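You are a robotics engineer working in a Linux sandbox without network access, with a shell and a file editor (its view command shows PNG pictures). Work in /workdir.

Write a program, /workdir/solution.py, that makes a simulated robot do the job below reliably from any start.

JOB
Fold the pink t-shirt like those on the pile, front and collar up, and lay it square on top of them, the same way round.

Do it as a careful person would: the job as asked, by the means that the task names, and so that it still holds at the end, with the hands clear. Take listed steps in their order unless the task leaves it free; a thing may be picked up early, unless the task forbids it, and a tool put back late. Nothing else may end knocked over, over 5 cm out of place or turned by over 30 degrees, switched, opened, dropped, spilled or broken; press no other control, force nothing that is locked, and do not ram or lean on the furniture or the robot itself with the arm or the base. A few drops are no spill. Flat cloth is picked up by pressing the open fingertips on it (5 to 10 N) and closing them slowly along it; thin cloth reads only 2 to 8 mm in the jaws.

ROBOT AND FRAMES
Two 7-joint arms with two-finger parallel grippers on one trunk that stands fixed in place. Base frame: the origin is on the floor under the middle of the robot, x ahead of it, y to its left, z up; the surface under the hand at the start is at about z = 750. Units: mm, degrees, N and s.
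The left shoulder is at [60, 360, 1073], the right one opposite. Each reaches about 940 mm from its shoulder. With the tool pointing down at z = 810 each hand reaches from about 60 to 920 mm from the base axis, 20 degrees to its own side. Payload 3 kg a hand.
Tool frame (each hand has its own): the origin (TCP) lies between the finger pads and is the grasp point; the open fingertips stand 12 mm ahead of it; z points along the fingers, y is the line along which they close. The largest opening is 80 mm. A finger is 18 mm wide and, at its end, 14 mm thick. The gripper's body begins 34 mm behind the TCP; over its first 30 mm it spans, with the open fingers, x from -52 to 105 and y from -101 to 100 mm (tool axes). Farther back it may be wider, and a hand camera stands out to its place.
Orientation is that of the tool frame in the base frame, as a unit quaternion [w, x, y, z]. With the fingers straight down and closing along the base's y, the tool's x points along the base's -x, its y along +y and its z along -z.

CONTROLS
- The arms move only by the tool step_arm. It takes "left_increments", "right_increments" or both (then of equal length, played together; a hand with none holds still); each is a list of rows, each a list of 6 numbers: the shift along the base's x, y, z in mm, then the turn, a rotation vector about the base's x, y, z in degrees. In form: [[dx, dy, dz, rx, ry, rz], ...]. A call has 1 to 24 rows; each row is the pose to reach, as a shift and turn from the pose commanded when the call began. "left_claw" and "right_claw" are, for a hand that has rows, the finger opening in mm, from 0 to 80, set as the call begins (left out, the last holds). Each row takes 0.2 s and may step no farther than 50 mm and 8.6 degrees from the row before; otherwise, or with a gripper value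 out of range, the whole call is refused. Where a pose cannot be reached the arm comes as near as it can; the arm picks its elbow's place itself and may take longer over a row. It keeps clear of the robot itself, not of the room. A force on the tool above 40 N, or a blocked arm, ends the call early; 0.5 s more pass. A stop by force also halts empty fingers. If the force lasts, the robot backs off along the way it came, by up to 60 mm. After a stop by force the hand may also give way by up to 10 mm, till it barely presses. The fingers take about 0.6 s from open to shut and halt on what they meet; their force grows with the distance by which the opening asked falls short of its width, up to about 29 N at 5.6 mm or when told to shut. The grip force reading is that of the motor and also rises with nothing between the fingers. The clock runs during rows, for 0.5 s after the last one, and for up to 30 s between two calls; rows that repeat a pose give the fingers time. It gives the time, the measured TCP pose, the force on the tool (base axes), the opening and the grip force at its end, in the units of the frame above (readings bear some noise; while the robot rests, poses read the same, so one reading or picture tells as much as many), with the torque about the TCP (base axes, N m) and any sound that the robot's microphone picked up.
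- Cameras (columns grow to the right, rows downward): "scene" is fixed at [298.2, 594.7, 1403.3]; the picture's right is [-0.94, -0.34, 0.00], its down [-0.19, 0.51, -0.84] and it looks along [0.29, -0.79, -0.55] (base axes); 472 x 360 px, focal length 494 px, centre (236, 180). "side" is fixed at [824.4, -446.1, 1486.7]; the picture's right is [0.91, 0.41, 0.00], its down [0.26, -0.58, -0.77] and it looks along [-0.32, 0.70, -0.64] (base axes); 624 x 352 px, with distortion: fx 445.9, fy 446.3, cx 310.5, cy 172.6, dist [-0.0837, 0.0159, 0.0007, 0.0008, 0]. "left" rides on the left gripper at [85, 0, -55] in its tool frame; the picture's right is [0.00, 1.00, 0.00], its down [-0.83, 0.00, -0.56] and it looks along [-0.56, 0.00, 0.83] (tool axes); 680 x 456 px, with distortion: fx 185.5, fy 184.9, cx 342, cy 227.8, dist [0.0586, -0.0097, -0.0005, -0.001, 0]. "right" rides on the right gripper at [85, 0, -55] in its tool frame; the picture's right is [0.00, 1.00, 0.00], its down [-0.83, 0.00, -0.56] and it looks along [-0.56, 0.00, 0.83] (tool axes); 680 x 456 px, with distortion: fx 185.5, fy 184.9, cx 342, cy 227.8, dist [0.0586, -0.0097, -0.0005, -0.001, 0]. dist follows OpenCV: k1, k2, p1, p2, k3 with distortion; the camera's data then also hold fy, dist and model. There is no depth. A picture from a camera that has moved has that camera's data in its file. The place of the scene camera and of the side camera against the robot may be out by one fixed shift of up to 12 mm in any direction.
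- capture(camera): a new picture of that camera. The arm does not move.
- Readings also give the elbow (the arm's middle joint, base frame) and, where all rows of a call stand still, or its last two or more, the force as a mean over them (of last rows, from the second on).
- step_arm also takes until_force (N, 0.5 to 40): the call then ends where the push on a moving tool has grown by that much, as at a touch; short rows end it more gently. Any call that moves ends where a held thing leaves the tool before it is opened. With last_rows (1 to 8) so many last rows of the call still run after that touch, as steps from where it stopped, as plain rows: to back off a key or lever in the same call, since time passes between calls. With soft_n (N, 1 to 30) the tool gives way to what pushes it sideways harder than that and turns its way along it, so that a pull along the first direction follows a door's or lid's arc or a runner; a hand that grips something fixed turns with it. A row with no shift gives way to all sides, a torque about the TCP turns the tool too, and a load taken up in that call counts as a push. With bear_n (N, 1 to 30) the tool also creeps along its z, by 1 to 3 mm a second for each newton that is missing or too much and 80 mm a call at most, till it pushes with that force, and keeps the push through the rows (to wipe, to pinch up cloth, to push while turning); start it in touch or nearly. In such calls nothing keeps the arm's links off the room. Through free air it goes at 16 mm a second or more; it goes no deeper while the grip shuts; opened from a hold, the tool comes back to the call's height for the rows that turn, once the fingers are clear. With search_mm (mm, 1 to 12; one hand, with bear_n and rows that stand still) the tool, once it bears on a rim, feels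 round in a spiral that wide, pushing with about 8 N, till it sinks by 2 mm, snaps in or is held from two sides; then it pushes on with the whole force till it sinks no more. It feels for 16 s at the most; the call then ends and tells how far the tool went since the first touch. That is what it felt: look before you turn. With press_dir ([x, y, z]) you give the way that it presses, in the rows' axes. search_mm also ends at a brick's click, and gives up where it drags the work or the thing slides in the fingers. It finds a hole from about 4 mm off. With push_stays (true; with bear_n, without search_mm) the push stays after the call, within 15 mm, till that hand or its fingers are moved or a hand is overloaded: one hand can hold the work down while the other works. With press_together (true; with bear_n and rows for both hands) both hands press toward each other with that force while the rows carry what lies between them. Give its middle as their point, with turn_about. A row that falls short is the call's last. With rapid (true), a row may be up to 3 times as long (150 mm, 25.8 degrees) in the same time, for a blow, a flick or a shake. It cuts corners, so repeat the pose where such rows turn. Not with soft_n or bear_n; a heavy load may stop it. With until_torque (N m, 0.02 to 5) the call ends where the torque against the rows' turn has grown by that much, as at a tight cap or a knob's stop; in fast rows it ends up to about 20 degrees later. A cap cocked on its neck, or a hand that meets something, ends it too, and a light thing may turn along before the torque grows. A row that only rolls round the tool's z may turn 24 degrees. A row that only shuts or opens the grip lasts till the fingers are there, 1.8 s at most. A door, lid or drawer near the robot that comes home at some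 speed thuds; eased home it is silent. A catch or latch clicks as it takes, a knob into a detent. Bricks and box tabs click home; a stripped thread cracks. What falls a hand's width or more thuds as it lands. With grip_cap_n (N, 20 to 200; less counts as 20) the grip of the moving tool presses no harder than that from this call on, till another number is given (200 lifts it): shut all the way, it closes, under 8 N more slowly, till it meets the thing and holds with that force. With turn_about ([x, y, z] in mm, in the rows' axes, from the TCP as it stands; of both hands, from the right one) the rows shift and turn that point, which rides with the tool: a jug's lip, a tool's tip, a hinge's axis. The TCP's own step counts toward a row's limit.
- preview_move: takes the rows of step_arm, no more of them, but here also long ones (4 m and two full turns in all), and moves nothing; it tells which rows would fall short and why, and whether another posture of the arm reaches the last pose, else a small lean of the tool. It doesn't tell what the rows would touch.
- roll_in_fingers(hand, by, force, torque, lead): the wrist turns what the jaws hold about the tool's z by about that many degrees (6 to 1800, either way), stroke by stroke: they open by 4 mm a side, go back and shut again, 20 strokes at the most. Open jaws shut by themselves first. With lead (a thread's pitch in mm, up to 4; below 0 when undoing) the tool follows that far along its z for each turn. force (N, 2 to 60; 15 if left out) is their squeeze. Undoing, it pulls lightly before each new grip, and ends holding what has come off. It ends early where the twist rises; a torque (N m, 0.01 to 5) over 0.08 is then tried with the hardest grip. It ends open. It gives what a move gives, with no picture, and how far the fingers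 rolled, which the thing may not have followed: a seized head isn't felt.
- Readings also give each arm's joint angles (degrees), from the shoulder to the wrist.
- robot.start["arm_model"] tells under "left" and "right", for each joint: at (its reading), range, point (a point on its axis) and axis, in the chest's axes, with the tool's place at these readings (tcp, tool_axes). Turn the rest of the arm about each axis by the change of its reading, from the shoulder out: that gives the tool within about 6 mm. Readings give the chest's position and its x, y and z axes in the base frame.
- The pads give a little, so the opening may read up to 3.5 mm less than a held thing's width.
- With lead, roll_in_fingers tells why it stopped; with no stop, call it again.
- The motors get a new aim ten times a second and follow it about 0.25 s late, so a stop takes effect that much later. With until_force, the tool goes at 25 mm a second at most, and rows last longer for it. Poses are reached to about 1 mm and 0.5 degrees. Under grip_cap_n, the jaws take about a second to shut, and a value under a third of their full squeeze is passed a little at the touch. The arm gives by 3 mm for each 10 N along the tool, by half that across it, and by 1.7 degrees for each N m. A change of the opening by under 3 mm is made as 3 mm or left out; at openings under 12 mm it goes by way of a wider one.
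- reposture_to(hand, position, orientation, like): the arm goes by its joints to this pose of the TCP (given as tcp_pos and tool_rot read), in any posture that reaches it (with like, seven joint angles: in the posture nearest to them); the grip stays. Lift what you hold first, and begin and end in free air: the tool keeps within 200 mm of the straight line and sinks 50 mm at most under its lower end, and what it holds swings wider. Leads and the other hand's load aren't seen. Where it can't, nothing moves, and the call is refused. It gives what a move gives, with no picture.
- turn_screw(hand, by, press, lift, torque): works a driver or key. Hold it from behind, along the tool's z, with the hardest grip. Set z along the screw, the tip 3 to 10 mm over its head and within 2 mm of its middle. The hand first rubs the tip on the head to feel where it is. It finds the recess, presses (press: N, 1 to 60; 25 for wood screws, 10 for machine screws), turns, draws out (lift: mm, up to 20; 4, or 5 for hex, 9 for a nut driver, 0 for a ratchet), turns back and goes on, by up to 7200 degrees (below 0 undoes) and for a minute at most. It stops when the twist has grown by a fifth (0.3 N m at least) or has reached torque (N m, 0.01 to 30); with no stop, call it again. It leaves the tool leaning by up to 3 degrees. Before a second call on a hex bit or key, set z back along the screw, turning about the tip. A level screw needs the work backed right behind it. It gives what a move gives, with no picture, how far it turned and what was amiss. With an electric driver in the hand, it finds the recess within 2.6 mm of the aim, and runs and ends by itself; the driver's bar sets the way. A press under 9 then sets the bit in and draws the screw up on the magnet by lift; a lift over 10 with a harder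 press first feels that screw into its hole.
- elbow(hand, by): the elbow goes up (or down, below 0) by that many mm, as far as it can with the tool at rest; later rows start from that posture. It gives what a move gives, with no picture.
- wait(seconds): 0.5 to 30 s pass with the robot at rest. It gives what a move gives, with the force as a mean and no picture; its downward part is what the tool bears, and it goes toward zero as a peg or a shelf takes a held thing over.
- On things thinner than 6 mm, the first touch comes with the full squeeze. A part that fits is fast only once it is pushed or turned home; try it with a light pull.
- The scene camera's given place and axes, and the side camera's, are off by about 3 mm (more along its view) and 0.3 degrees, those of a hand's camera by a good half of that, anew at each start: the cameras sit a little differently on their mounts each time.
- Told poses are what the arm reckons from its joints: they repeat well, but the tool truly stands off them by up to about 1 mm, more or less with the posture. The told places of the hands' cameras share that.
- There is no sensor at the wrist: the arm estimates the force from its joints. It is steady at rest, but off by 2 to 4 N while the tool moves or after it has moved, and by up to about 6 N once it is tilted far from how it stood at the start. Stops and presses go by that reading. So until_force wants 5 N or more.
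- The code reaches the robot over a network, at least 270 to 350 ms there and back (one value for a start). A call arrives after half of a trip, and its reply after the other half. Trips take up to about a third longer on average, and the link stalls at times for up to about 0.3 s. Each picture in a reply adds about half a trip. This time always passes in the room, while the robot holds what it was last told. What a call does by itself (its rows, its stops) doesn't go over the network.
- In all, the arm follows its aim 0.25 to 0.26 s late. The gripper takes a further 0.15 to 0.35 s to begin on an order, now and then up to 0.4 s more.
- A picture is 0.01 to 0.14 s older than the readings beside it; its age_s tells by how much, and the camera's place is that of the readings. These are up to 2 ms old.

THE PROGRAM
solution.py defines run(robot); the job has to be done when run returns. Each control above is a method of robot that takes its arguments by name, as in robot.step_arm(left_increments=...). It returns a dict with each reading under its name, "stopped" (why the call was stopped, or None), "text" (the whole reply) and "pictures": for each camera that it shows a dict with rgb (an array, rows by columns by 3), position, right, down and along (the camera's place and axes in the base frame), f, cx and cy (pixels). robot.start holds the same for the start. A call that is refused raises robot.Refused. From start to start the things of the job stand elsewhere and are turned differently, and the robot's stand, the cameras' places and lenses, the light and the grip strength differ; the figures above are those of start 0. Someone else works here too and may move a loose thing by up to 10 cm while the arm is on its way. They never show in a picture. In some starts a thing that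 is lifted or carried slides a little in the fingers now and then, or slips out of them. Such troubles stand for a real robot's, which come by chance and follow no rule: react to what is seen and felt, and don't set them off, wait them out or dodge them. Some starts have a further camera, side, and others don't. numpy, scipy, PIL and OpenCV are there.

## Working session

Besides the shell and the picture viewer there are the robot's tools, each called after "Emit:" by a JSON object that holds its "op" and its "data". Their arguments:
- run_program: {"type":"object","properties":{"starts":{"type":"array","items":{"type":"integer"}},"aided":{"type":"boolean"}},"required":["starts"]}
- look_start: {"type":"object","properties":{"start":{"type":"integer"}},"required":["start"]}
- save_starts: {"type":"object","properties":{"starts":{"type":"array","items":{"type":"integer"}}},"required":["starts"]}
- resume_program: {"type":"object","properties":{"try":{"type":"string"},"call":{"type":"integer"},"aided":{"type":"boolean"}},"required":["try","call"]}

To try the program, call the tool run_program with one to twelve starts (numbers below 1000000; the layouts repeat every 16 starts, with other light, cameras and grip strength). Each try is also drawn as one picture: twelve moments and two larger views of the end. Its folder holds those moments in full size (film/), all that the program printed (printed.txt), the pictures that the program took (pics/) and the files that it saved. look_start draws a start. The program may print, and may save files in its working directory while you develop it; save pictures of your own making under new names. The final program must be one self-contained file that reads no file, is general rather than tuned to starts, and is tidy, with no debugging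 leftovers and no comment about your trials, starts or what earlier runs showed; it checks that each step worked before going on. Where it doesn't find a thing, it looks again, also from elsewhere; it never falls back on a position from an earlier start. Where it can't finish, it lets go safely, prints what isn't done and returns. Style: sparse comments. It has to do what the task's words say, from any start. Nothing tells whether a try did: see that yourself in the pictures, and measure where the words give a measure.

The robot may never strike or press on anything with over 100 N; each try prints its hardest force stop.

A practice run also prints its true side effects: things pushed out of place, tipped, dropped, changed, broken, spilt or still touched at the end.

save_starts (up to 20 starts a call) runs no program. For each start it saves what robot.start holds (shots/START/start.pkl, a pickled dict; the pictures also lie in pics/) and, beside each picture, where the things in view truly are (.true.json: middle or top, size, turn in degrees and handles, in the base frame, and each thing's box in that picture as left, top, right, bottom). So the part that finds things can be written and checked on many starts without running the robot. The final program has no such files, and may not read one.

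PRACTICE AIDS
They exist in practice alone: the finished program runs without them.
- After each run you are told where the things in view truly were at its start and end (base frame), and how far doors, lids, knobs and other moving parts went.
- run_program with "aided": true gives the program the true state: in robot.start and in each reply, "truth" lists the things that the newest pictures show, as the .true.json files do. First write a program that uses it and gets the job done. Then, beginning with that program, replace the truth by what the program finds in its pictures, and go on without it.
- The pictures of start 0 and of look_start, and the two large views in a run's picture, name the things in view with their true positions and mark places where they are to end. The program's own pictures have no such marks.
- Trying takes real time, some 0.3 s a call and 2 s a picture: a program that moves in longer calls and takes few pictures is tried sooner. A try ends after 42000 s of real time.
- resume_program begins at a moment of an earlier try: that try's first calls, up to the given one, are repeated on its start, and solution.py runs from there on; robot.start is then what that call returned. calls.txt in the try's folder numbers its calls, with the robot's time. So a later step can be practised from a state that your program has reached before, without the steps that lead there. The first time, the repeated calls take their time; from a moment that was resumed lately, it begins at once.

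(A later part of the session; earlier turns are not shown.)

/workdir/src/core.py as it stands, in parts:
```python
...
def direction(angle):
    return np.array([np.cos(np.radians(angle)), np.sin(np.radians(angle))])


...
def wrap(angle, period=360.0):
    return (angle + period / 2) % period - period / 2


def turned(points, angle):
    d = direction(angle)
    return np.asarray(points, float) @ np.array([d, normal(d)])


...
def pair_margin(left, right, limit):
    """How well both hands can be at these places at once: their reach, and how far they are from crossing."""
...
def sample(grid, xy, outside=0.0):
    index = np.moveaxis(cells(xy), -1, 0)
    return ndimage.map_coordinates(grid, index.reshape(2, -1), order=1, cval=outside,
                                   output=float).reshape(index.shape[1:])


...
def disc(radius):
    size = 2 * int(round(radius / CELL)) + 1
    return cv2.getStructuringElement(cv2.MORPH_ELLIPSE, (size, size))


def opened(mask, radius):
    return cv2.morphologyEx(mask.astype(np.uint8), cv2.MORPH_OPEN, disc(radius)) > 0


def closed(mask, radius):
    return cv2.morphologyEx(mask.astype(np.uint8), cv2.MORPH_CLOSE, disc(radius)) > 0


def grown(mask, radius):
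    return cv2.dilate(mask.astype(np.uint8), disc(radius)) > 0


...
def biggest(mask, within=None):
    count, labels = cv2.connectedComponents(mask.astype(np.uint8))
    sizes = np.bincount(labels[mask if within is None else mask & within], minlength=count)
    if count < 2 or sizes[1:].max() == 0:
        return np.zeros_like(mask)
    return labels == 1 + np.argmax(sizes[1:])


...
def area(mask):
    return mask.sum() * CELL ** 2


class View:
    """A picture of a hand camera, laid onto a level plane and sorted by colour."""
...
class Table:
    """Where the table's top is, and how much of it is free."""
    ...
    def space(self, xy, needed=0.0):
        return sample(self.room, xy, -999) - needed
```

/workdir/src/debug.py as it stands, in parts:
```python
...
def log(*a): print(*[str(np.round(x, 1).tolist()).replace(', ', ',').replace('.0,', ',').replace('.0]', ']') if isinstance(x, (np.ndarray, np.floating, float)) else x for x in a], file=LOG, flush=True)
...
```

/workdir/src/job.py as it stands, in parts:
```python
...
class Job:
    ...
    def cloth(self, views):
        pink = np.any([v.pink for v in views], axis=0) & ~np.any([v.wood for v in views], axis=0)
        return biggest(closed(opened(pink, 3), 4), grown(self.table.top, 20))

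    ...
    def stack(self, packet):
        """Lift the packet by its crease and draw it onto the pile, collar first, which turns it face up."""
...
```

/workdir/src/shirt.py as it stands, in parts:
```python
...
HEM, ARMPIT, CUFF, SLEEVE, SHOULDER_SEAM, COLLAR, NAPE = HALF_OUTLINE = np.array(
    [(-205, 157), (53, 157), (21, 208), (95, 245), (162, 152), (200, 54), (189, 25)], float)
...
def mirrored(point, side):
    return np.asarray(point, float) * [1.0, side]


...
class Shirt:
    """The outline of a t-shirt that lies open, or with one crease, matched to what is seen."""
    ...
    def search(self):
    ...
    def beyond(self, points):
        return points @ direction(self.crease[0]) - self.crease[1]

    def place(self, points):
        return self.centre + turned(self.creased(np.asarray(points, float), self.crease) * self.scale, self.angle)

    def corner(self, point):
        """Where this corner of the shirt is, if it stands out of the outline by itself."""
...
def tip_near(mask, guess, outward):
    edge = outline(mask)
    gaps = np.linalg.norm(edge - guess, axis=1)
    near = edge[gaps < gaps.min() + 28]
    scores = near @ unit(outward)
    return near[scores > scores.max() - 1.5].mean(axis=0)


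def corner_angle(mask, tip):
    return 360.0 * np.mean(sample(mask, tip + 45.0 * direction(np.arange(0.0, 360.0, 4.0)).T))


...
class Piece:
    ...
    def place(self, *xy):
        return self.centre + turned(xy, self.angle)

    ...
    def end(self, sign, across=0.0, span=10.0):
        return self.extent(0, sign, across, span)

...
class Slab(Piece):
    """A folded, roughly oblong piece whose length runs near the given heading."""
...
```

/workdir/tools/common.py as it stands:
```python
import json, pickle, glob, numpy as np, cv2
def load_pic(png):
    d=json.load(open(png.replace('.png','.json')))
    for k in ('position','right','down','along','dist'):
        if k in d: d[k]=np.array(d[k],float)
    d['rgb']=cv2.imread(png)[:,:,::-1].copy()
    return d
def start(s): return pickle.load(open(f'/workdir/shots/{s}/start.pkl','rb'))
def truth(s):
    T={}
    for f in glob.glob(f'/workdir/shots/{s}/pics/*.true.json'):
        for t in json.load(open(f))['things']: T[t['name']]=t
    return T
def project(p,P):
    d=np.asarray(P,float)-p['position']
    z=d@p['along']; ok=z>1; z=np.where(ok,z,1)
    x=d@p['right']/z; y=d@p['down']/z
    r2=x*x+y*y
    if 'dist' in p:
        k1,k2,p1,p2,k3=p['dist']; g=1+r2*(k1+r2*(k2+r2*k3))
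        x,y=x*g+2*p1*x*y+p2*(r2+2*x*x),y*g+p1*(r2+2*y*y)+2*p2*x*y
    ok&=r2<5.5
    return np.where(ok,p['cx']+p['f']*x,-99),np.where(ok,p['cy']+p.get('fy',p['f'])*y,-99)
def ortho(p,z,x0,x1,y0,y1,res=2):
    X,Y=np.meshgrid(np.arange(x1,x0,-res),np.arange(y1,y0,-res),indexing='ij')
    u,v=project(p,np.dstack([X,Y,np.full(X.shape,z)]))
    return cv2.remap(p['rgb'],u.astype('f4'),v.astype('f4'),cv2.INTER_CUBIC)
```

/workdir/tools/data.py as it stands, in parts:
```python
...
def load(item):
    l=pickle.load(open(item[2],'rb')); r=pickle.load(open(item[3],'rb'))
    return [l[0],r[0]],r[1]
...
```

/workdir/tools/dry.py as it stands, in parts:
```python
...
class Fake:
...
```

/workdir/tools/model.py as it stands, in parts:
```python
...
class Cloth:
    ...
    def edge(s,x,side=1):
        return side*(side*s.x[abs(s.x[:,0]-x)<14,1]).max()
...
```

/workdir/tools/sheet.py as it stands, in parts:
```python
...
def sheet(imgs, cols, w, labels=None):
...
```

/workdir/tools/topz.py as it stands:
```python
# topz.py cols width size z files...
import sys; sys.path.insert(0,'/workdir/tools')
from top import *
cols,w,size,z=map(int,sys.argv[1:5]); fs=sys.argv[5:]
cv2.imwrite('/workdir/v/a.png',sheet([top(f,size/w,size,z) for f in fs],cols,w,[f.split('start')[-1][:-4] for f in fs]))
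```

View /workdir/v/b.png

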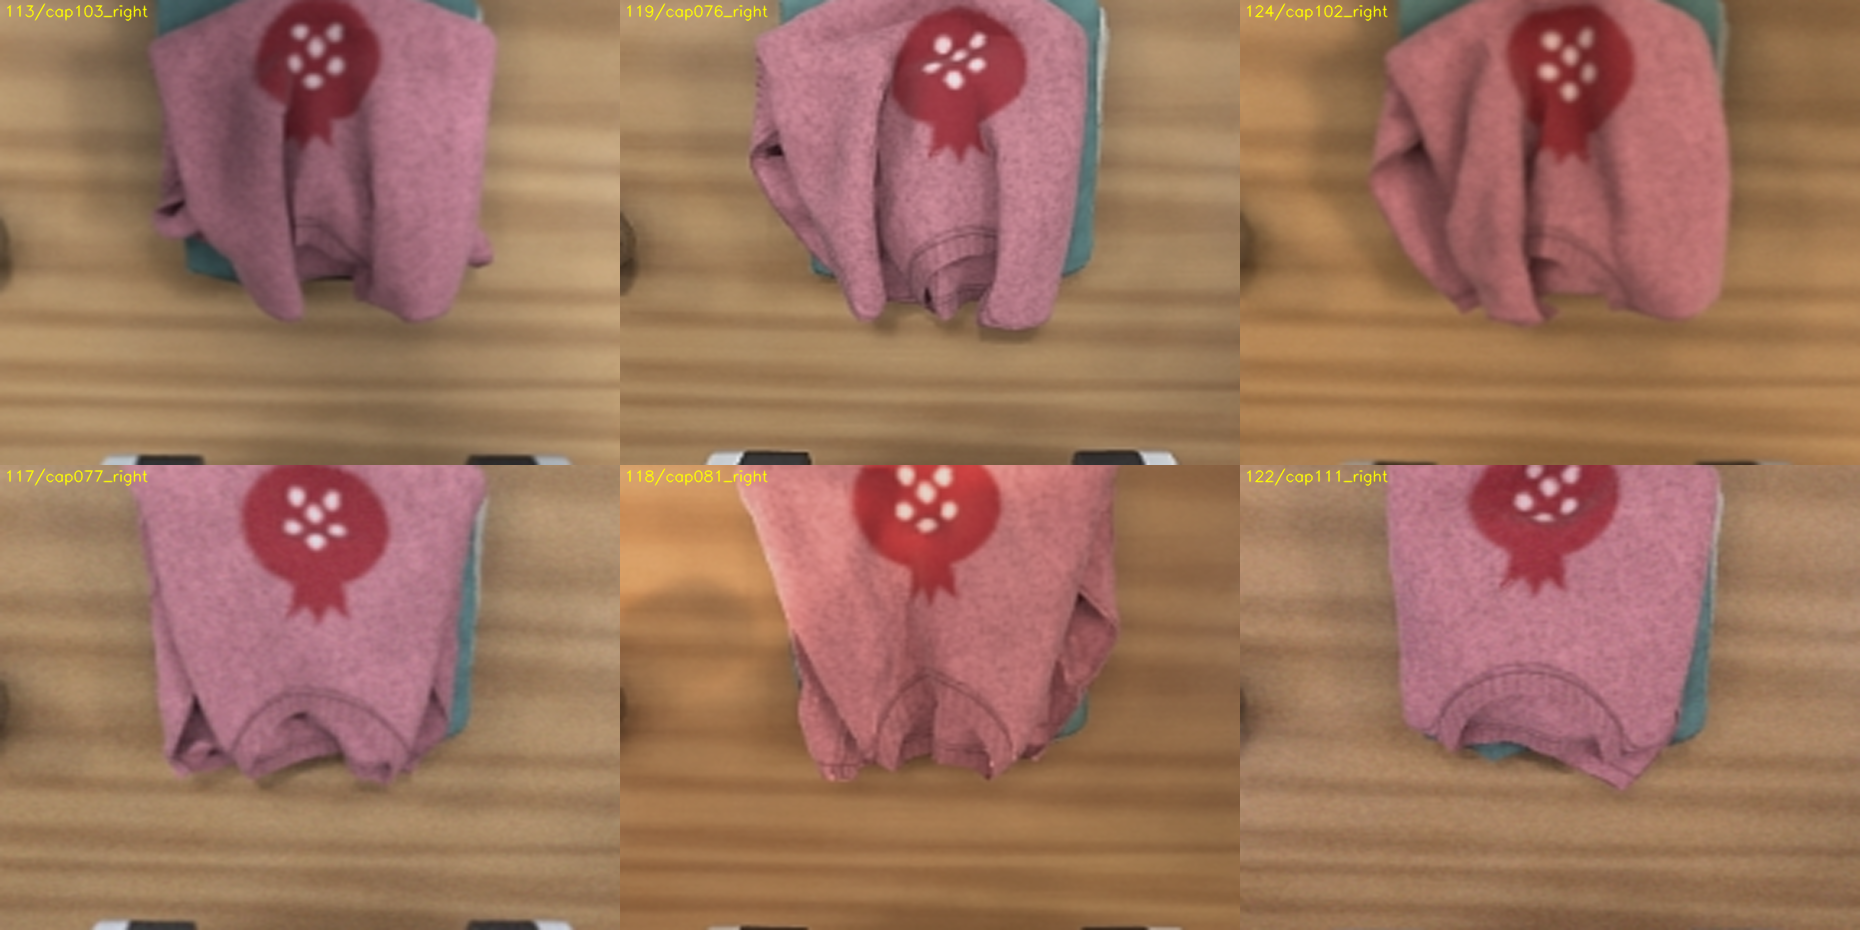

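View /workdir/v/a.png

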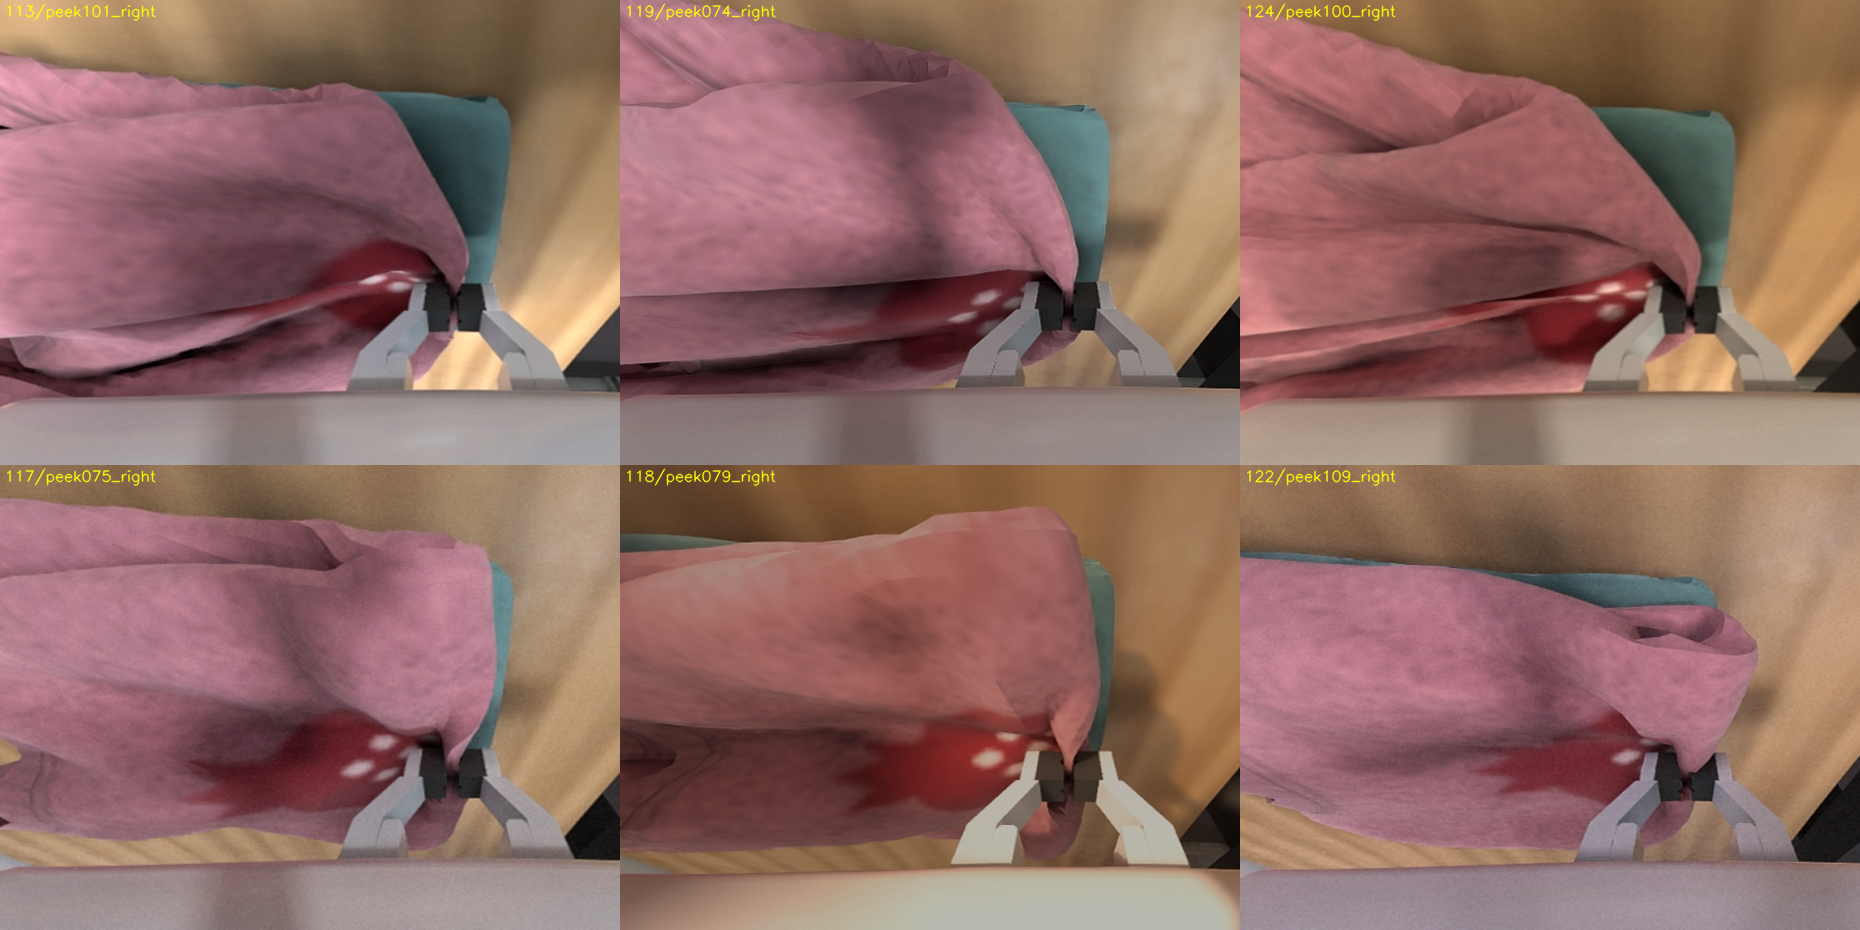

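```bash
cd /workdir
f() { printf "runs/016_start%s/cap%03d_right.pkl " $1 $2; }; python tools/topz.py 7 260 680 756 $(for n in 25 34 43 61 69 77 95; do f 112 $n; done; for n in 23 30 39 49 58 69; do f 122 $n; done; f 123 22; for n in 23 31 41 60; do f 125 $n; done; for n in 22 40 48; do f 121 $n; done; for n in 23 43 52; do f 124 $n; done; for n in 23 43 52; do f 113 $n; done; f 127 21; for n in 22 30 41; do f 114 $n; done; f 117 23; f 118 23; f 119 22; f 127 37)
```

```text
(no output)
```

View /workdir/v/a.png

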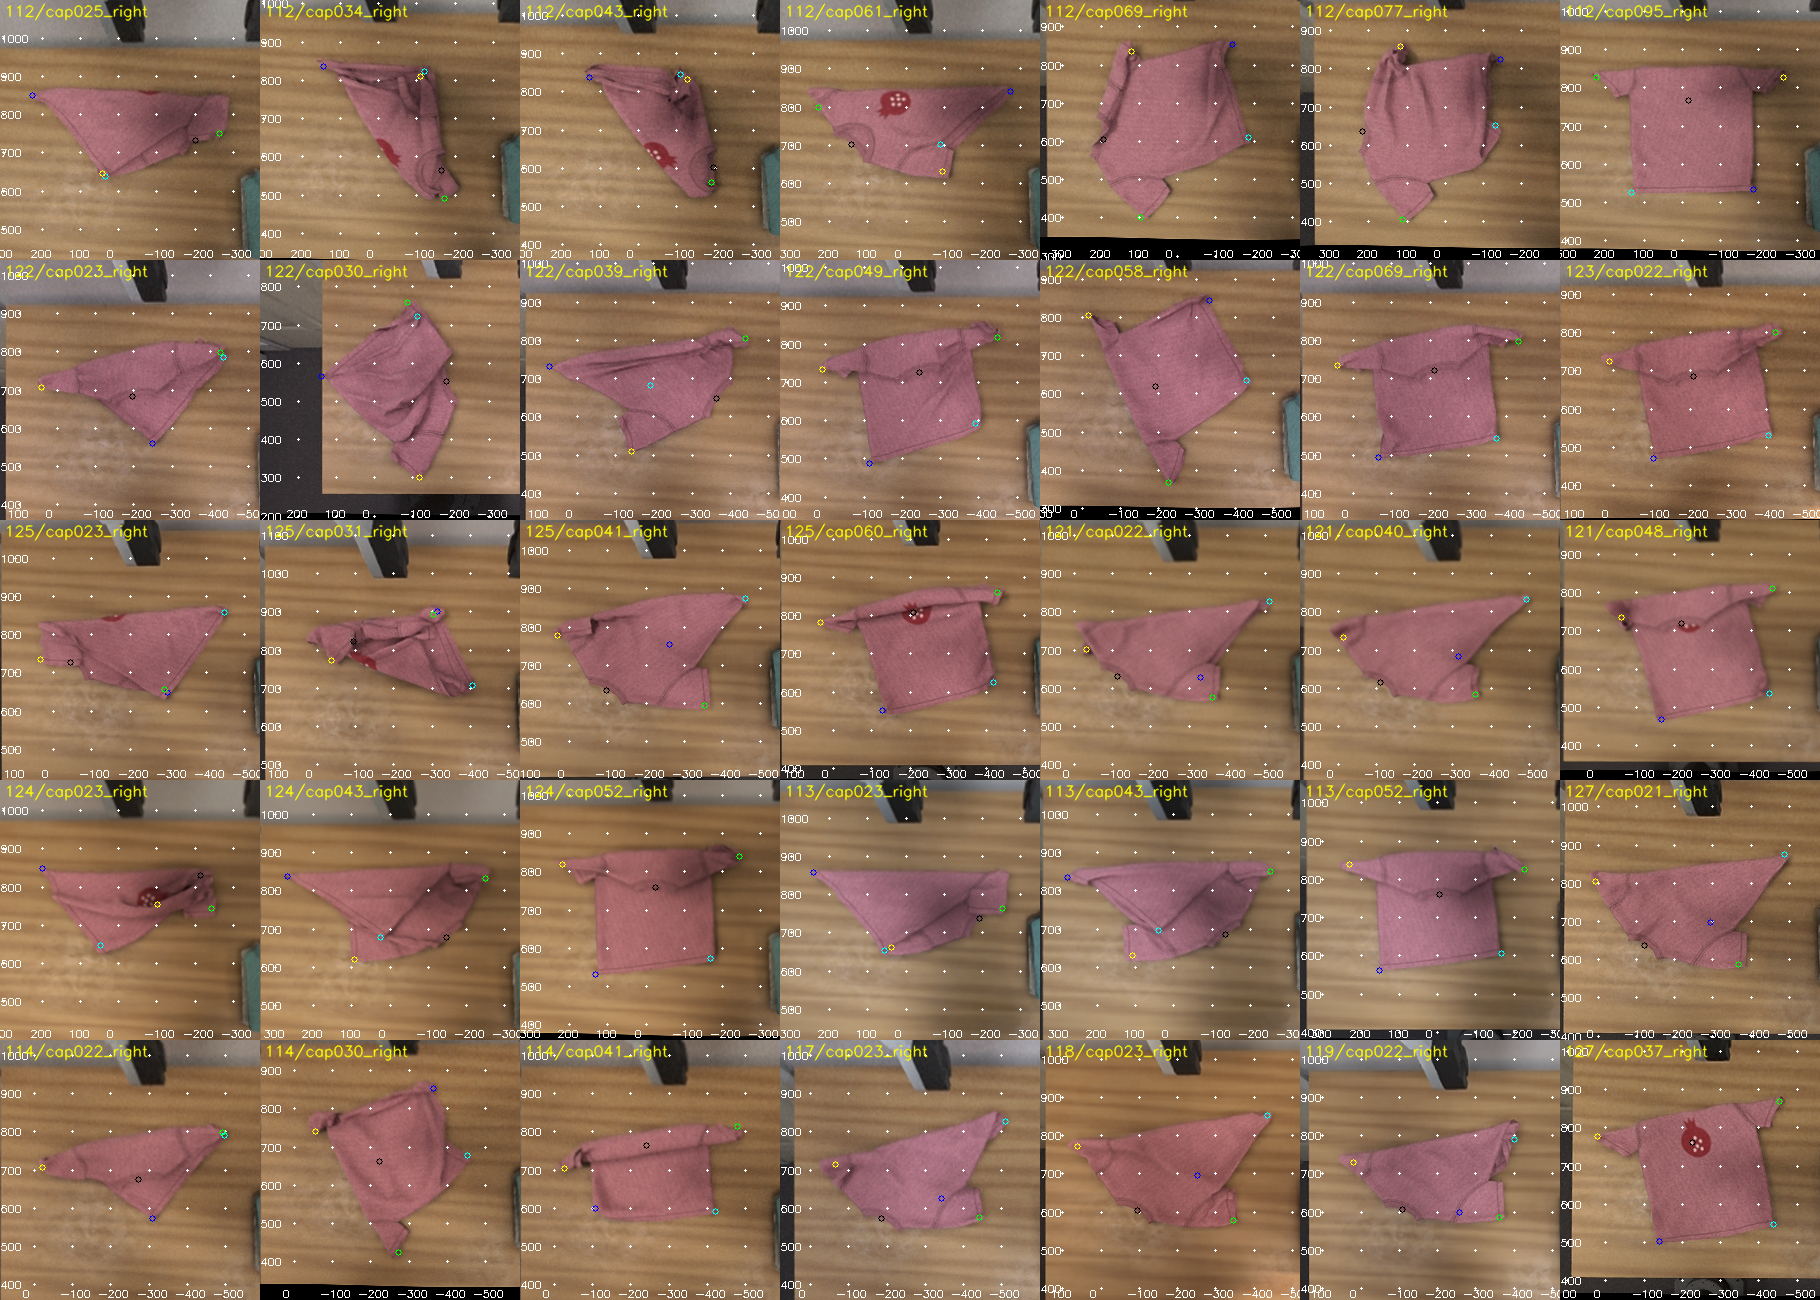

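```bash
cd /workdir && cat > tools/replay.py <<'E'
# replay.py RUN start:cap ... : the spreading decision on saved pictures
import sys,pickle,glob,os,numpy as np
sys.path.insert(0,'/workdir/tools')
from dry import Fake
src=''.join(open('/workdir/src/%s.py'%n).read() for n in('core','shirt','job')); exec(src)
def views(run,s,n):
    d='/workdir/runs/%s_start%s/'%(run,s)
    l=pickle.load(open(d+'cap%03d_left.pkl'%(n-1),'rb')); r=pickle.load(open(d+'cap%03d_right.pkl'%n,'rb'))
    return [View(l[0]),View(r[0])], r[1]
JOBS={}
def job(run,s):
    if (run,s) not in JOBS:
        j=Job(Fake(int(s))); j.table=Table(j.views+views(run,s,3)[0]); JOBS[run,s]=j
    return JOBS[run,s]
if __name__=='__main__':
  run=sys.argv[1]
  for a in sys.argv[2:]:
    s,n=a.split(':'); j=job(run,s); j.views,t=views(run,s,int(n)); m=j.cloth(j.views); sh=Shirt(m)
    print(a,'err %.1f area %d'%(sh.error,area(m)/1e3),'crease',sh.crease.round(),'scale',sh.scale.round(2))
    for name,p in(('hem',HEM),('slv',SLEEVE)):
        for side in(1,-1):
            pt=mirrored(p,side); g=sh.place(pt); tip=tip_near(m,g,g-sh.edge.mean(axis=0)); twin=pt-2*sh.beyond(pt)*direction(sh.crease[0])
            T=np.array(t['own_corners'])[:,:2]; d=np.linalg.norm(T-tip,axis=1)
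            print('   ',name,g.round(),'tip',tip.round(),'ang %d'%corner_angle(m,tip),'cov %d %d'%(sample(Shirt.DEPTH,twin+Shirt.ANCHOR,-200),sh.beyond(pt)),'ok' if sh.corner(pt) is not None else '--','true',d.argmin(),int(d.min()),'space %d'%j.table.space(tip))
        c=[sh.corner(mirrored(p,side)) for side in(1,-1)]
        if all(x is not None for x in c): print('    margin',max(pair_margin(*c,850),pair_margin(*c[::-1],850)).round(), np.linalg.norm(c[0]-c[1]).round())
E
python tools/replay.py 016 121:22 127:21 112:61 125:41 122:49 122:23 112:69 112:25 113:23 125:23 114:22 122:39
```

```text
121:22 err 4.0 area 78 crease [224.  14.] scale [1.01 0.95]
    hem [ 819. -492.] tip [ 826. -505.] ang 50 cov -30 23 ok true 1 4 space 160
    hem [ 575. -291.] tip [ 566. -319.] ang 172 cov -1 242 -- true 2 44 space 213
    slv [ 568. -368.] tip [ 572. -371.] ang 108 cov -61 -252 -- true 2 10 space 210
    slv [688. -15.] tip [697. -20.] ang 122 cov -43 89 ok true 3 13 space 123
127:21 err 4.2 area 93 crease [224.  41.] scale [1.03 1.02]
    hem [ 873. -495.] tip [ 873. -496.] ang 56 cov -4 -2 ok true 1 8 space 159
    hem [ 639. -287.] tip [ 576. -342.] ang 162 cov 52 215 -- true 2 28 space 175
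    slv [ 574. -376.] tip [ 582. -381.] ang 105 cov -102 -279 -- true 2 14 space 181
    slv [765.   5.] tip [803.   8.] ang 104 cov -21 61 ok true 3 2 space 93
112:61 err 5.1 area 78 crease [318. -15.] scale [0.93 1.05]
    hem [609. -11.] tip [618. -48.] ang 180 cov -1 -242 -- true 3 49 space 287
    hem [ 820. -264.] tip [ 843. -271.] ang 68 cov -41 -30 ok true 0 3 space 134
    slv [765. 239.] tip [800. 228.] ang 146 cov -40 -80 ok true 2 2 space 121
    slv [ 611. -105.] tip [ 616. -106.] ang 105 cov -69 250 -- true 3 18 space 229
125:41 err 6.0 area 97 crease [227.  62.] scale [0.99 0.99]
    hem [ 881. -452.] tip [ 871. -462.] ang 75 cov -49 -35 ok true 1 3 space 150
    hem [ 692. -274.] tip [ 686. -360.] ang 174 cov 38 192 -- true 2 92 space 173
    slv [ 586. -356.] tip [ 592. -363.] ang 98 cov -128 -305 ok true 2 10 space 175
    slv [772.  26.] tip [789.  30.] ang 94 cov -11 50 -- true 3 12 space 121
122:49 err 6.7 area 98 crease [-2. 74.] scale [1.03 0.97]
    hem [ 501. -126.] tip [ 492. -120.] ang 96 cov -179 -284 ok true 0 6 space 236
    hem [ 570. -422.] tip [ 585. -401.] ang 127 cov -173 -274 -- true 1 13 space 130
    slv [767.  24.] tip [745.  14.] ang 59 cov -10 12 ok true 3 13 space 137
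    slv [ 841. -444.] tip [ 838. -453.] ang 72 cov -23 28 ok true 2 21 space 89
    margin 67.0 475.0
122:23 err 9.9 area 66 crease [219. -21.] scale [0.93 0.95]
    hem [ 782. -439.] tip [ 798. -439.] ang 105 cov -102 83 ok true 2 11 space 128
    hem [ 558. -250.] tip [ 563. -253.] ang 99 cov -78 279 ok true 0 6 space 278
    margin 16.0 300.0
    slv [ 641. -355.] tip [ 672. -346.] ang 180 cov -21 -205 -- true 1 143 space 202
    slv [677.  21.] tip [717.  50.] ang 59 cov -69 99 -- true 3 13 space 99
112:69 err 5.7 area 118 crease [332. 142.] scale [1.02 0.94]
    hem [ 580. -191.] tip [ 600. -188.] ang 93 cov -327 -396 ok true 1 11 space 147
    hem [ 863. -106.] tip [ 857. -134.] ang 72 cov -198 -247 ok true 0 9 space 120
    margin -87.0 262.0
    slv [412.  78.] tip [400.  88.] ang 102 cov -205 -174 ok true 2 7 space 94
    slv [837. 104.] tip [851. 132.] ang 83 cov -32 58 ok true 3 18 space 120
    margin -59.0 452.0
112:25 err 6.6 area 74 crease [48. -0.] scale [1.   0.95]
    hem [849. 203.] tip [846. 219.] ang 59 cov -26 -18 ok true 0 7 space 127
    hem [617.  15.] tip [639.  48.] ang 115 cov -14 -253 -- true 3 9 space 301
    slv [633.  57.] tip [640.  51.] ang 115 cov -27 246 -- true 3 10 space 298
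    slv [ 740. -271.] tip [ 768. -282.] ang 134 cov -55 -119 -- true 2 24 space 138
113:23 err 6.1 area 78 crease [133.  -2.] scale [1.02 0.97]
    hem [621.   9.] tip [642.  49.] ang 131 cov -22 256 -- true 1 13 space 237
    hem [849. 232.] tip [857. 241.] ang 56 cov -37 25 ok true 0 1 space 111
    slv [ 757. -264.] tip [ 785. -261.] ang 144 cov -57 118 ok true 2 24 space 84
    slv [627.  60.] tip [644.  54.] ang 128 cov -27 -242 -- true 1 9 space 238
125:23 err 6.6 area 76 crease [311.   1.] scale [1.03 0.94]
    hem [ 617. -288.] tip [ 636. -292.] ang 112 cov -15 -253 -- true 0 15 space 234
    hem [ 863. -449.] tip [ 866. -453.] ang 74 cov -27 -18 ok true 1 9 space 151
    slv [718.  17.] tip [730.  31.] ang 110 cov -56 -122 ok true 3 6 space 121
    slv [ 636. -324.] tip [ 636. -293.] ang 112 cov -24 246 -- true 0 14 space 235
114:22 err 29.3 area 59 crease [282.  18.] scale [0.86 1.  ]
    hem [ 868. -172.] tip [ 770. -121.] ang 171 cov -104 -214 -- true 3 117 space 208
    hem [769. -69.] tip [736. -36.] ang 100 cov -38 93 -- true 3 32 space 134
    slv [ 801. -436.] tip [ 813. -475.] ang 100 cov -63 -238 -- true 2 23 space 164
    slv [ 825. -351.] tip [ 816. -387.] ang 176 cov -31 241 -- true 2 107 space 161
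122:39 err 5.1 area 83 crease [139.  28.] scale [1.04 0.96]
    hem [ 572. -231.] tip [ 533. -205.] ang 177 cov 20 229 -- true 3 68 space 278
    hem [724.  59.] tip [732.  68.] ang 59 cov -33 25 ok true 0 4 space 82
    slv [ 787. -439.] tip [ 800. -445.] ang 74 cov -26 59 ok true 2 6 space 127
    slv [ 514. -134.] tip [ 509. -137.] ang 100 cov -94 -259 ok true 3 5 space 254
    margin 105.0 424.0
```

```bash
cd /workdir && cat > tools/strip.py <<'E'
# strip.py RUN starts: last strip picture, turned collar-up, with the later carry grip and packet end marked
import sys,re,pickle; sys.path.insert(0,'/workdir/tools')
from common import *; from sheet import sheet
run=sys.argv[1]; ims=[]; names=[]
for s in sys.argv[2:]:
    L=open('/workdir/runs/%s_start%s/log.txt'%(run,s)).read().split('\n')
    for i,l in enumerate(L):
        m=re.match(r'  SLAB \[(\S+),(\S+)\] angle (\S+) LxW (\S+)',l)
        if not m or float(m[4])<330: continue
        c=np.array([float(m[1]),float(m[2])]); a=float(m[3])
        n=[int(re.match(r'#(\d+) cap right',x)[1]) for x in L[:i] if re.match(r'#(\d+) cap right',x)][-1]
        p,t=pickle.load(open('/workdir/runs/%s_start%s/cap%03d_right.pkl'%(run,s,n),'rb'))
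        res=0.8; im=ortho(p,762,c[0]-260,c[0]+260,c[1]-260,c[1]+260,res)[:,:,::-1].copy()
        im=np.clip((im*(150/np.percentile(im,85))-110)*1.5+110,0,255).astype(np.uint8)
        px=lambda q:(int((c[1]+260-q[1])/res),int((c[0]+260-q[0])/res))
        g=[re.search(r'[lr] \[(-?\d+),(-?\d+),\d+\].* g(\S+)',x) for x in L[i:] if re.match(r'#\d+ pinch<stack',x)]
        if g: cv2.drawMarker(im,px((int(g[0][1]),int(g[0][2]))),(255,255,255),0,14,1)
        if t:
            for q,k in zip(t['own_corners'],[(255,0,0),(255,255,0),(0,255,0),(0,255,255)]): cv2.circle(im,px(q),3,k,1)
        M=cv2.getRotationMatrix2D((325,325),-a,1); im=cv2.warpAffine(im,M,(650,650))[25:625,165:485]
        ims.append(im); names.append('%s #%d g%s'%(s,n,g[0][3] if g else ''))
cv2.imwrite('/workdir/v/a.png',sheet(ims,6,320,names))
E
python tools/strip.py 016 113 119 124 117 118 122 123 127 114 121
```

```text
(no output)
```

View /workdir/v/a.png

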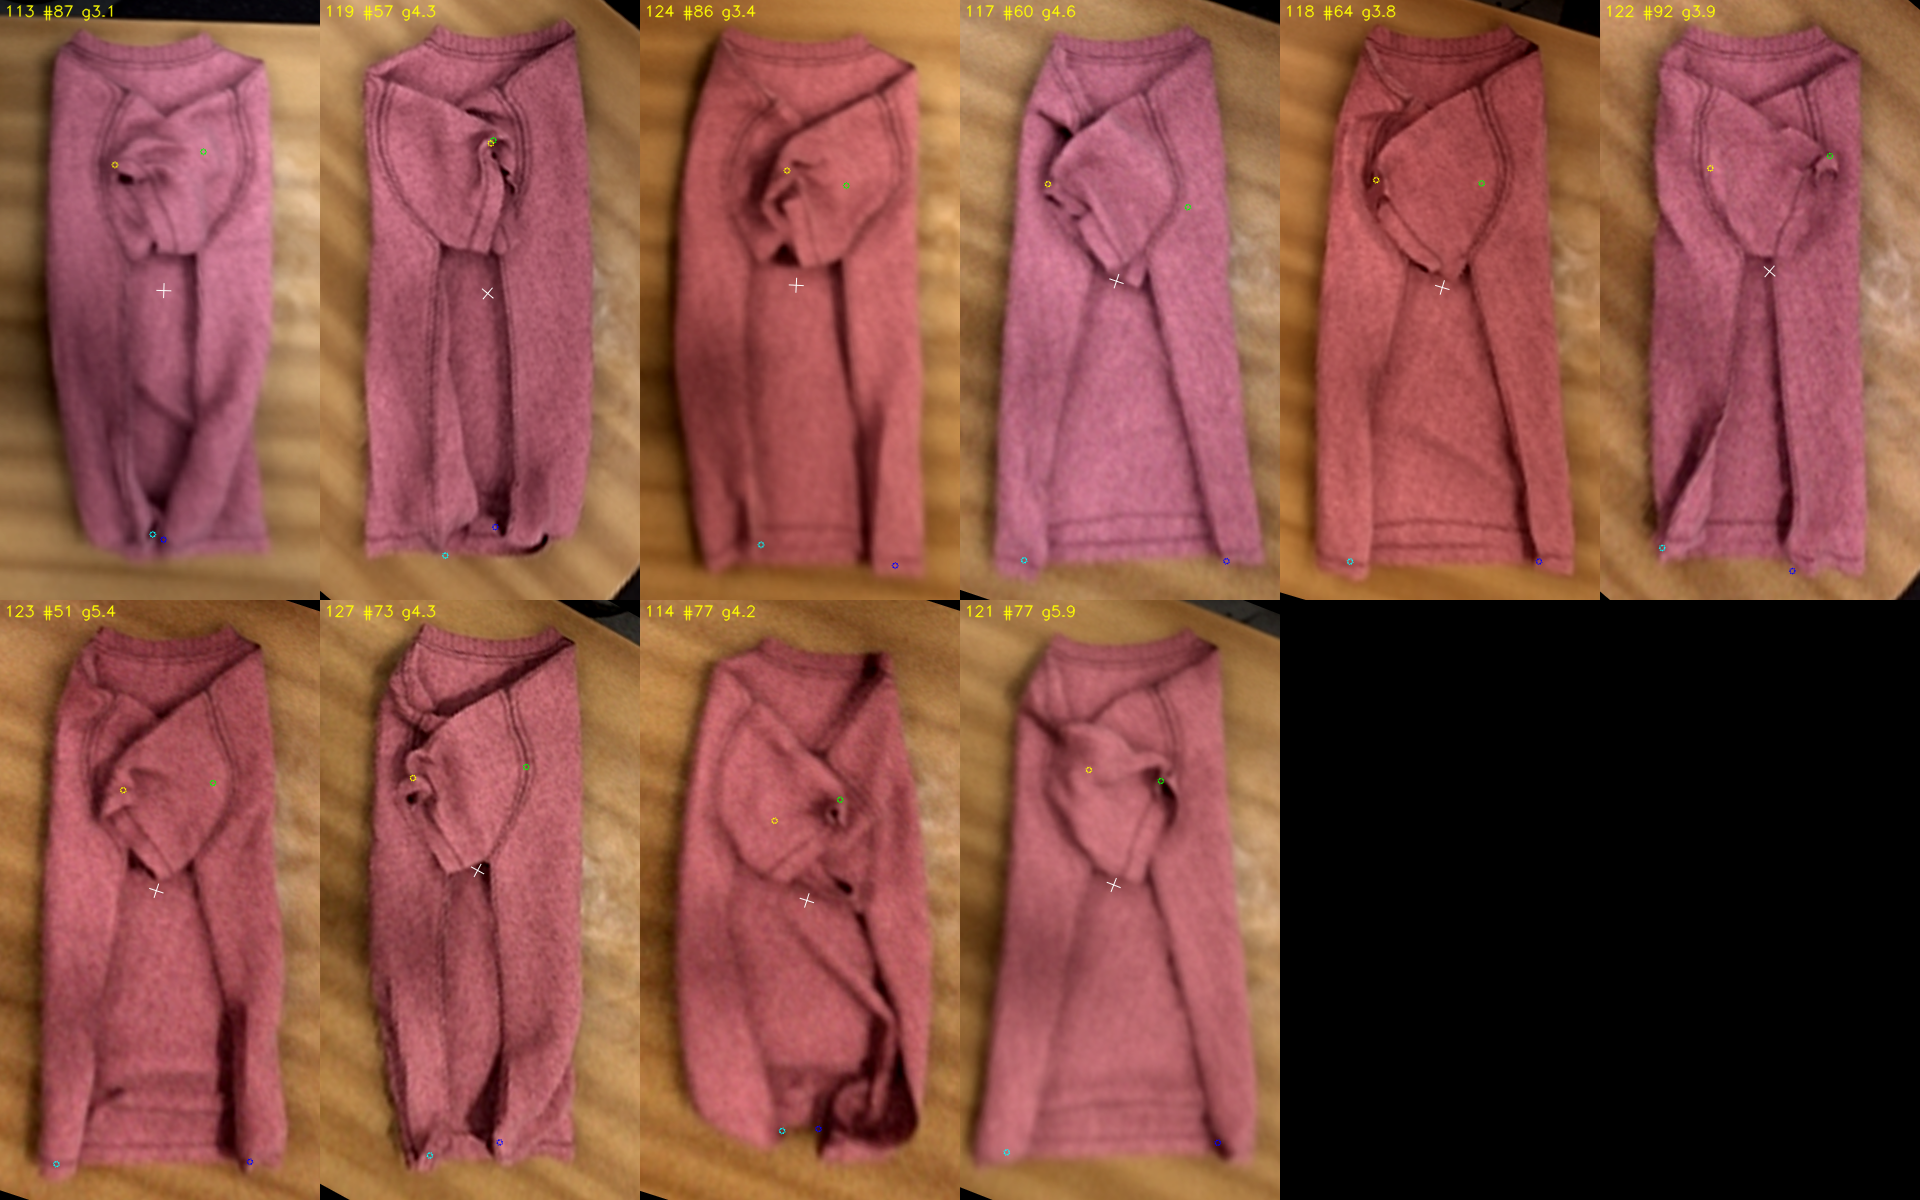

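```bash
cd /workdir && python - <<'E'
import re,glob,numpy as np
for d in sorted(glob.glob('runs/016_*')):
    L=open(d+'/log.txt').read().split('\n'); place=None
    for i,l in enumerate(L):
        m=re.match(r'  place (\S+) \[(\S+),(\S+)\] (\S+)',l)
        if m: place=[float(x) for x in m.groups()]
        m=re.match(r'  TRUNK err (\S+) \[(\S+),(\S+)\] (\S+) scale (\S+)',l)
        if m and float(m[1])<5:
            a=np.radians(place[3]); e=np.array([float(m[2]),float(m[3])])-place[1:3]
            print(d[-3:],'plan',place,'along %.0f across %.0f dangle %.1f'%(e@[np.cos(a),np.sin(a)],e@[-np.sin(a),np.cos(a)],(float(m[4])-place[3]+180)%360-180),m[5])
E
grep -E "^#" runs/016_start118/log.txt | awk '{print $1,$2,$3,$4,$5}' | sed -n '30,90p' | paste - - - | column -t | cut -c1-170
```

```text
113 plan [6.7, 610.0, 0.0, 180.0] along -9 across 3 dangle -0.9 [106.6,99.9]
114 plan [30.5, 570.0, -190.0, 200.0] along -24 across -15 dangle -3.2 [96.5,97.4]
117 plan [22.6, 550.0, -230.0, 200.0] along -10 across -2 dangle -0.6 [106.6,98]
118 plan [23.7, 590.0, -150.0, 200.0] along -12 across -6 dangle -3.2 [107.3,99.2]
119 plan [-20.2, 530.0, -110.0, 220.0] along -10 across 1 dangle 0.8 [100.1,100.1]
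121 plan [19.8, 590.0, -170.0, 200.0] along -10 across 1 dangle 0.9 [105.6,98.6]
122 plan [-8.2, 500.0, -120.0, 220.0] along -20 across 8 dangle -0.7 [105.4,98.7]
123 plan [34.7, 580.0, -160.0, 200.0] along -12 across 0 dangle -0.2 [105.8,99.5]
124 plan [45.7, 570.0, 0.0, 180.0] along -14 across 16 dangle 2.2 [104.8,99.4]
125 plan [5.0, 620.0, -150.0, 205.0] along -30 across 2 dangle 0.0 [100.6,97.7]
127 plan [-0.9, 620.0, -170.0, 205.0] along -26 across 4 dangle 4.0 [106.4,100.4]bash: column: command not found
```

```bash
cd /workdir && cat > tools/stackstat.py <<'E'
import sys,pickle,glob,re,numpy as np
src=''.join(open('/workdir/src/%s.py'%n).read() for n in('core','shirt','job')); exec(src)
run=sys.argv[1]
for d in sorted(glob.glob('/workdir/runs/%s_*'%run)):
    L=open(d+'/log.txt').read().split('\n'); hit=False
    for l in L:
        m=re.match(r'  PILE \[(\S+),(\S+)\] angle (\S+) LxW (\S+) (\S+)',l)
        if m: P=[float(x) for x in m.groups()]
        if re.match(r'#\d+ stack ',l) or re.match(r'#\d+ (lay_on|carry)',l): hit=True
        m=re.match(r'#(\d+) cap right',l)
        if m and hit:
            hit=False; pic,t=pickle.load(open('%s/cap%03d_right.pkl'%(d,int(m[1])),'rb')); v=View(pic,54)
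            mask=biggest(closed(opened(v.pink,3),4)); s=Slab(mask,P[2])
            vee=[s.end(-1,y*(s.width/2-25))-s.end(-1,0) for y in(1,-1)]
            zone=np.stack(np.meshgrid(np.linspace(-s.length/2+20,s.length/2-60,80),np.linspace(-55,55,56)),-1); pts=s.centre+turned(zone,s.angle)
            red=np.log(v.rgb[...,0]+4); prt=grown(closed((v.red>0.85)&v.seen,8),6)
            valley=cv2.morphologyEx(cv2.GaussianBlur(red,(0,0),1.0),cv2.MORPH_BLACKHAT,disc(20))
            val=sample(valley,pts)[sample(prt,pts)<0.1]
            print(d[-3:],m[1],'pile',P,'off',turned(s.centre-P[:2],-P[2]).round(),'ang %.1f'%wrap(s.angle-P[2]),'LxW %d %d over %d fill %.2f'%(s.length,s.width,s.overhang,s.fill),'vee',np.round(vee),'valley',np.percentile(val,[80,90,97]).round(2),'print %d'%area(closed((v.red>0.85)&mask,8)), 'top',t['top_z'])
E
python tools/stackstat.py 016; python tools/stackstat.py 015
```

```text
113 103 pile [634.6, -411.7, 2.1, 206.0, 170.2] off [18. -0.] ang -3.2 LxW 219 178 over 13 fill 0.88 vee [15. 19.] valley [0.17 0.23 0.34] print 3284 top 854.0
114 95 pile [534.0, -665.7, 1.9, 205.9, 170.7] off [ 9. -3.] ang -5.1 LxW 224 204 over 7 fill 0.87 vee [18. 25.] valley [0.17 0.25 0.32] print 2280 top 857.0
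117 77 pile [535.2, -712.4, 2.1, 207.3, 173.3] off [  9. -11.] ang -2.7 LxW 223 172 over 4 fill 0.95 vee [7. 7.] valley [0.03 0.05 0.09] print 3828 top 836.0
118 81 pile [584.3, -612.6, 1.9, 207.2, 170.1] off [6. 5.] ang 2.9 LxW 227 182 over 6 fill 0.93 vee [9. 7.] valley [0.06 0.12 0.18] print 4104 top 838.0
119 76 pile [533.4, -615.7, 2.1, 206.7, 171.1] off [ 20. -12.] ang 3.3 LxW 235 172 over 10 fill 0.87 vee [ 9. 16.] valley [0.2  0.31 0.44] print 3136 top 849.0
121 96 pile [584.1, -662.7, 1.7, 204.7, 169.8] off [-7. -1.] ang -3.3 LxW 210 206 over 8 fill 0.92 vee [10. 22.] valley [0.04 0.08 0.21] print 3392 top 859.0
122 111 pile [486.0, -616.0, 2.0, 205.7, 170.1] off [ 6. -9.] ang -5.1 LxW 232 166 over 6 fill 0.90 vee [ 7. -9.] valley [0.03 0.05 0.09] print 3736 top 834.0
123 68 pile [484.9, -614.9, 1.8, 206.2, 171.7] off [-9.  5.] ang 1.2 LxW 222 190 over 11 fill 0.93 vee [7. 3.] valley [0.04 0.06 0.08] print 4344 top 843.0
124 102 pile [537.2, -413.8, 2.2, 206.7, 170.7] off [18. -7.] ang -0.2 LxW 225 194 over 6 fill 0.88 vee [20. 26.] valley [0.18 0.27 0.41] print 3640 top 848.0
127 90 pile [634.5, -667.1, 361.9, 206.5, 172.1] off [-13. -19.] ang -6.3 LxW 216 179 over 5 fill 0.95 vee [10.  3.] valley [0.07 0.13 0.21] print 4504 top 840.0
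101 97 pile [536.4, -716.2, 2.5, 207.4, 171.3] off [2. 3.] ang 6.2 LxW 222 148 over 13 fill 0.82 vee [15.  5.] valley [0.13 0.21 0.31] print 2744 top 858.0
101 107 pile [536.4, -716.2, 2.5, 207.4, 171.3] off [10. -4.] ang 15.9 LxW 229 169 over 10 fill 0.83 vee [15. 17.] valley [0.12 0.22 0.36] print 3044 top 845.0
105 77 pile [584.7, -666.3, 1.3, 208.8, 173.5] off [  3. -11.] ang -1.3 LxW 221 168 over 5 fill 0.90 vee [  8. -10.] valley [0.04 0.07 0.11] print 3848 top 838.0
105 88 pile [584.7, -666.3, 1.3, 208.8, 173.5] off [  7. -14.] ang -10.6 LxW 221 161 over 5 fill 0.93 vee [ 6. -9.] valley [0.04 0.06 0.12] print 3656 top 836.0
107 95 pile [487.2, -614.1, 1.3, 207.8, 173.8] off [14. -8.] ang -1.2 LxW 199 158 over 14 fill 0.95 vee [ 6. -0.] valley [0.04 0.05 0.08] print 3320 top 840.0
107 105 pile [487.2, -614.1, 1.3, 207.8, 173.8] off [ 14. -16.] ang -8.2 LxW 199 157 over 28 fill 1.00 vee [1. 1.] valley [0.04 0.07 0.13] print 2652 top 839.0
108 85 pile [534.2, -417.2, 1.3, 209.6, 175.3] off [ 5. -7.] ang 7.1 LxW 248 191 over 15 fill 0.91 vee [28. 40.] valley [0.07 0.13 0.47] print 1152 top 829.0
108 95 pile [534.2, -417.2, 1.3, 209.6, 175.3] off [ 10. -22.] ang -0.6 LxW 243 166 over 17 fill 0.91 vee [31. 36.] valley [0.15 0.32 0.46] print 1068 top 845.0
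t96 74 pile [534.9, -414.2, 2.5, 210.6, 175.1] off [-26.   8.] ang 6.7 LxW 213 174 over 6 fill 0.99 vee [ 3. -1.] valley [0.12 0.17 0.21] print 3992 top 827.0
t96 84 pile [534.9, -414.2, 2.5, 210.6, 175.1] off [13. -2.] ang -0.5 LxW 233 163 over 3 fill 0.94 vee [ 4. 10.] valley [0.13 0.21 0.35] print 2952 top 839.0
t97 80 pile [636.3, -412.2, 1.3, 209.5, 173.9] off [3. 8.] ang 3.9 LxW 213 178 over 5 fill 0.95 vee [ 5. 14.] valley [0.05 0.07 0.1 ] print 4456 top 847.0
t97 91 pile [636.3, -412.2, 1.3, 209.5, 173.9] off [19.  3.] ang 0.2 LxW 224 174 over 4 fill 0.92 vee [ 7. 14.] valley [0.12 0.15 0.2 ] print 4084 top 848.0
```

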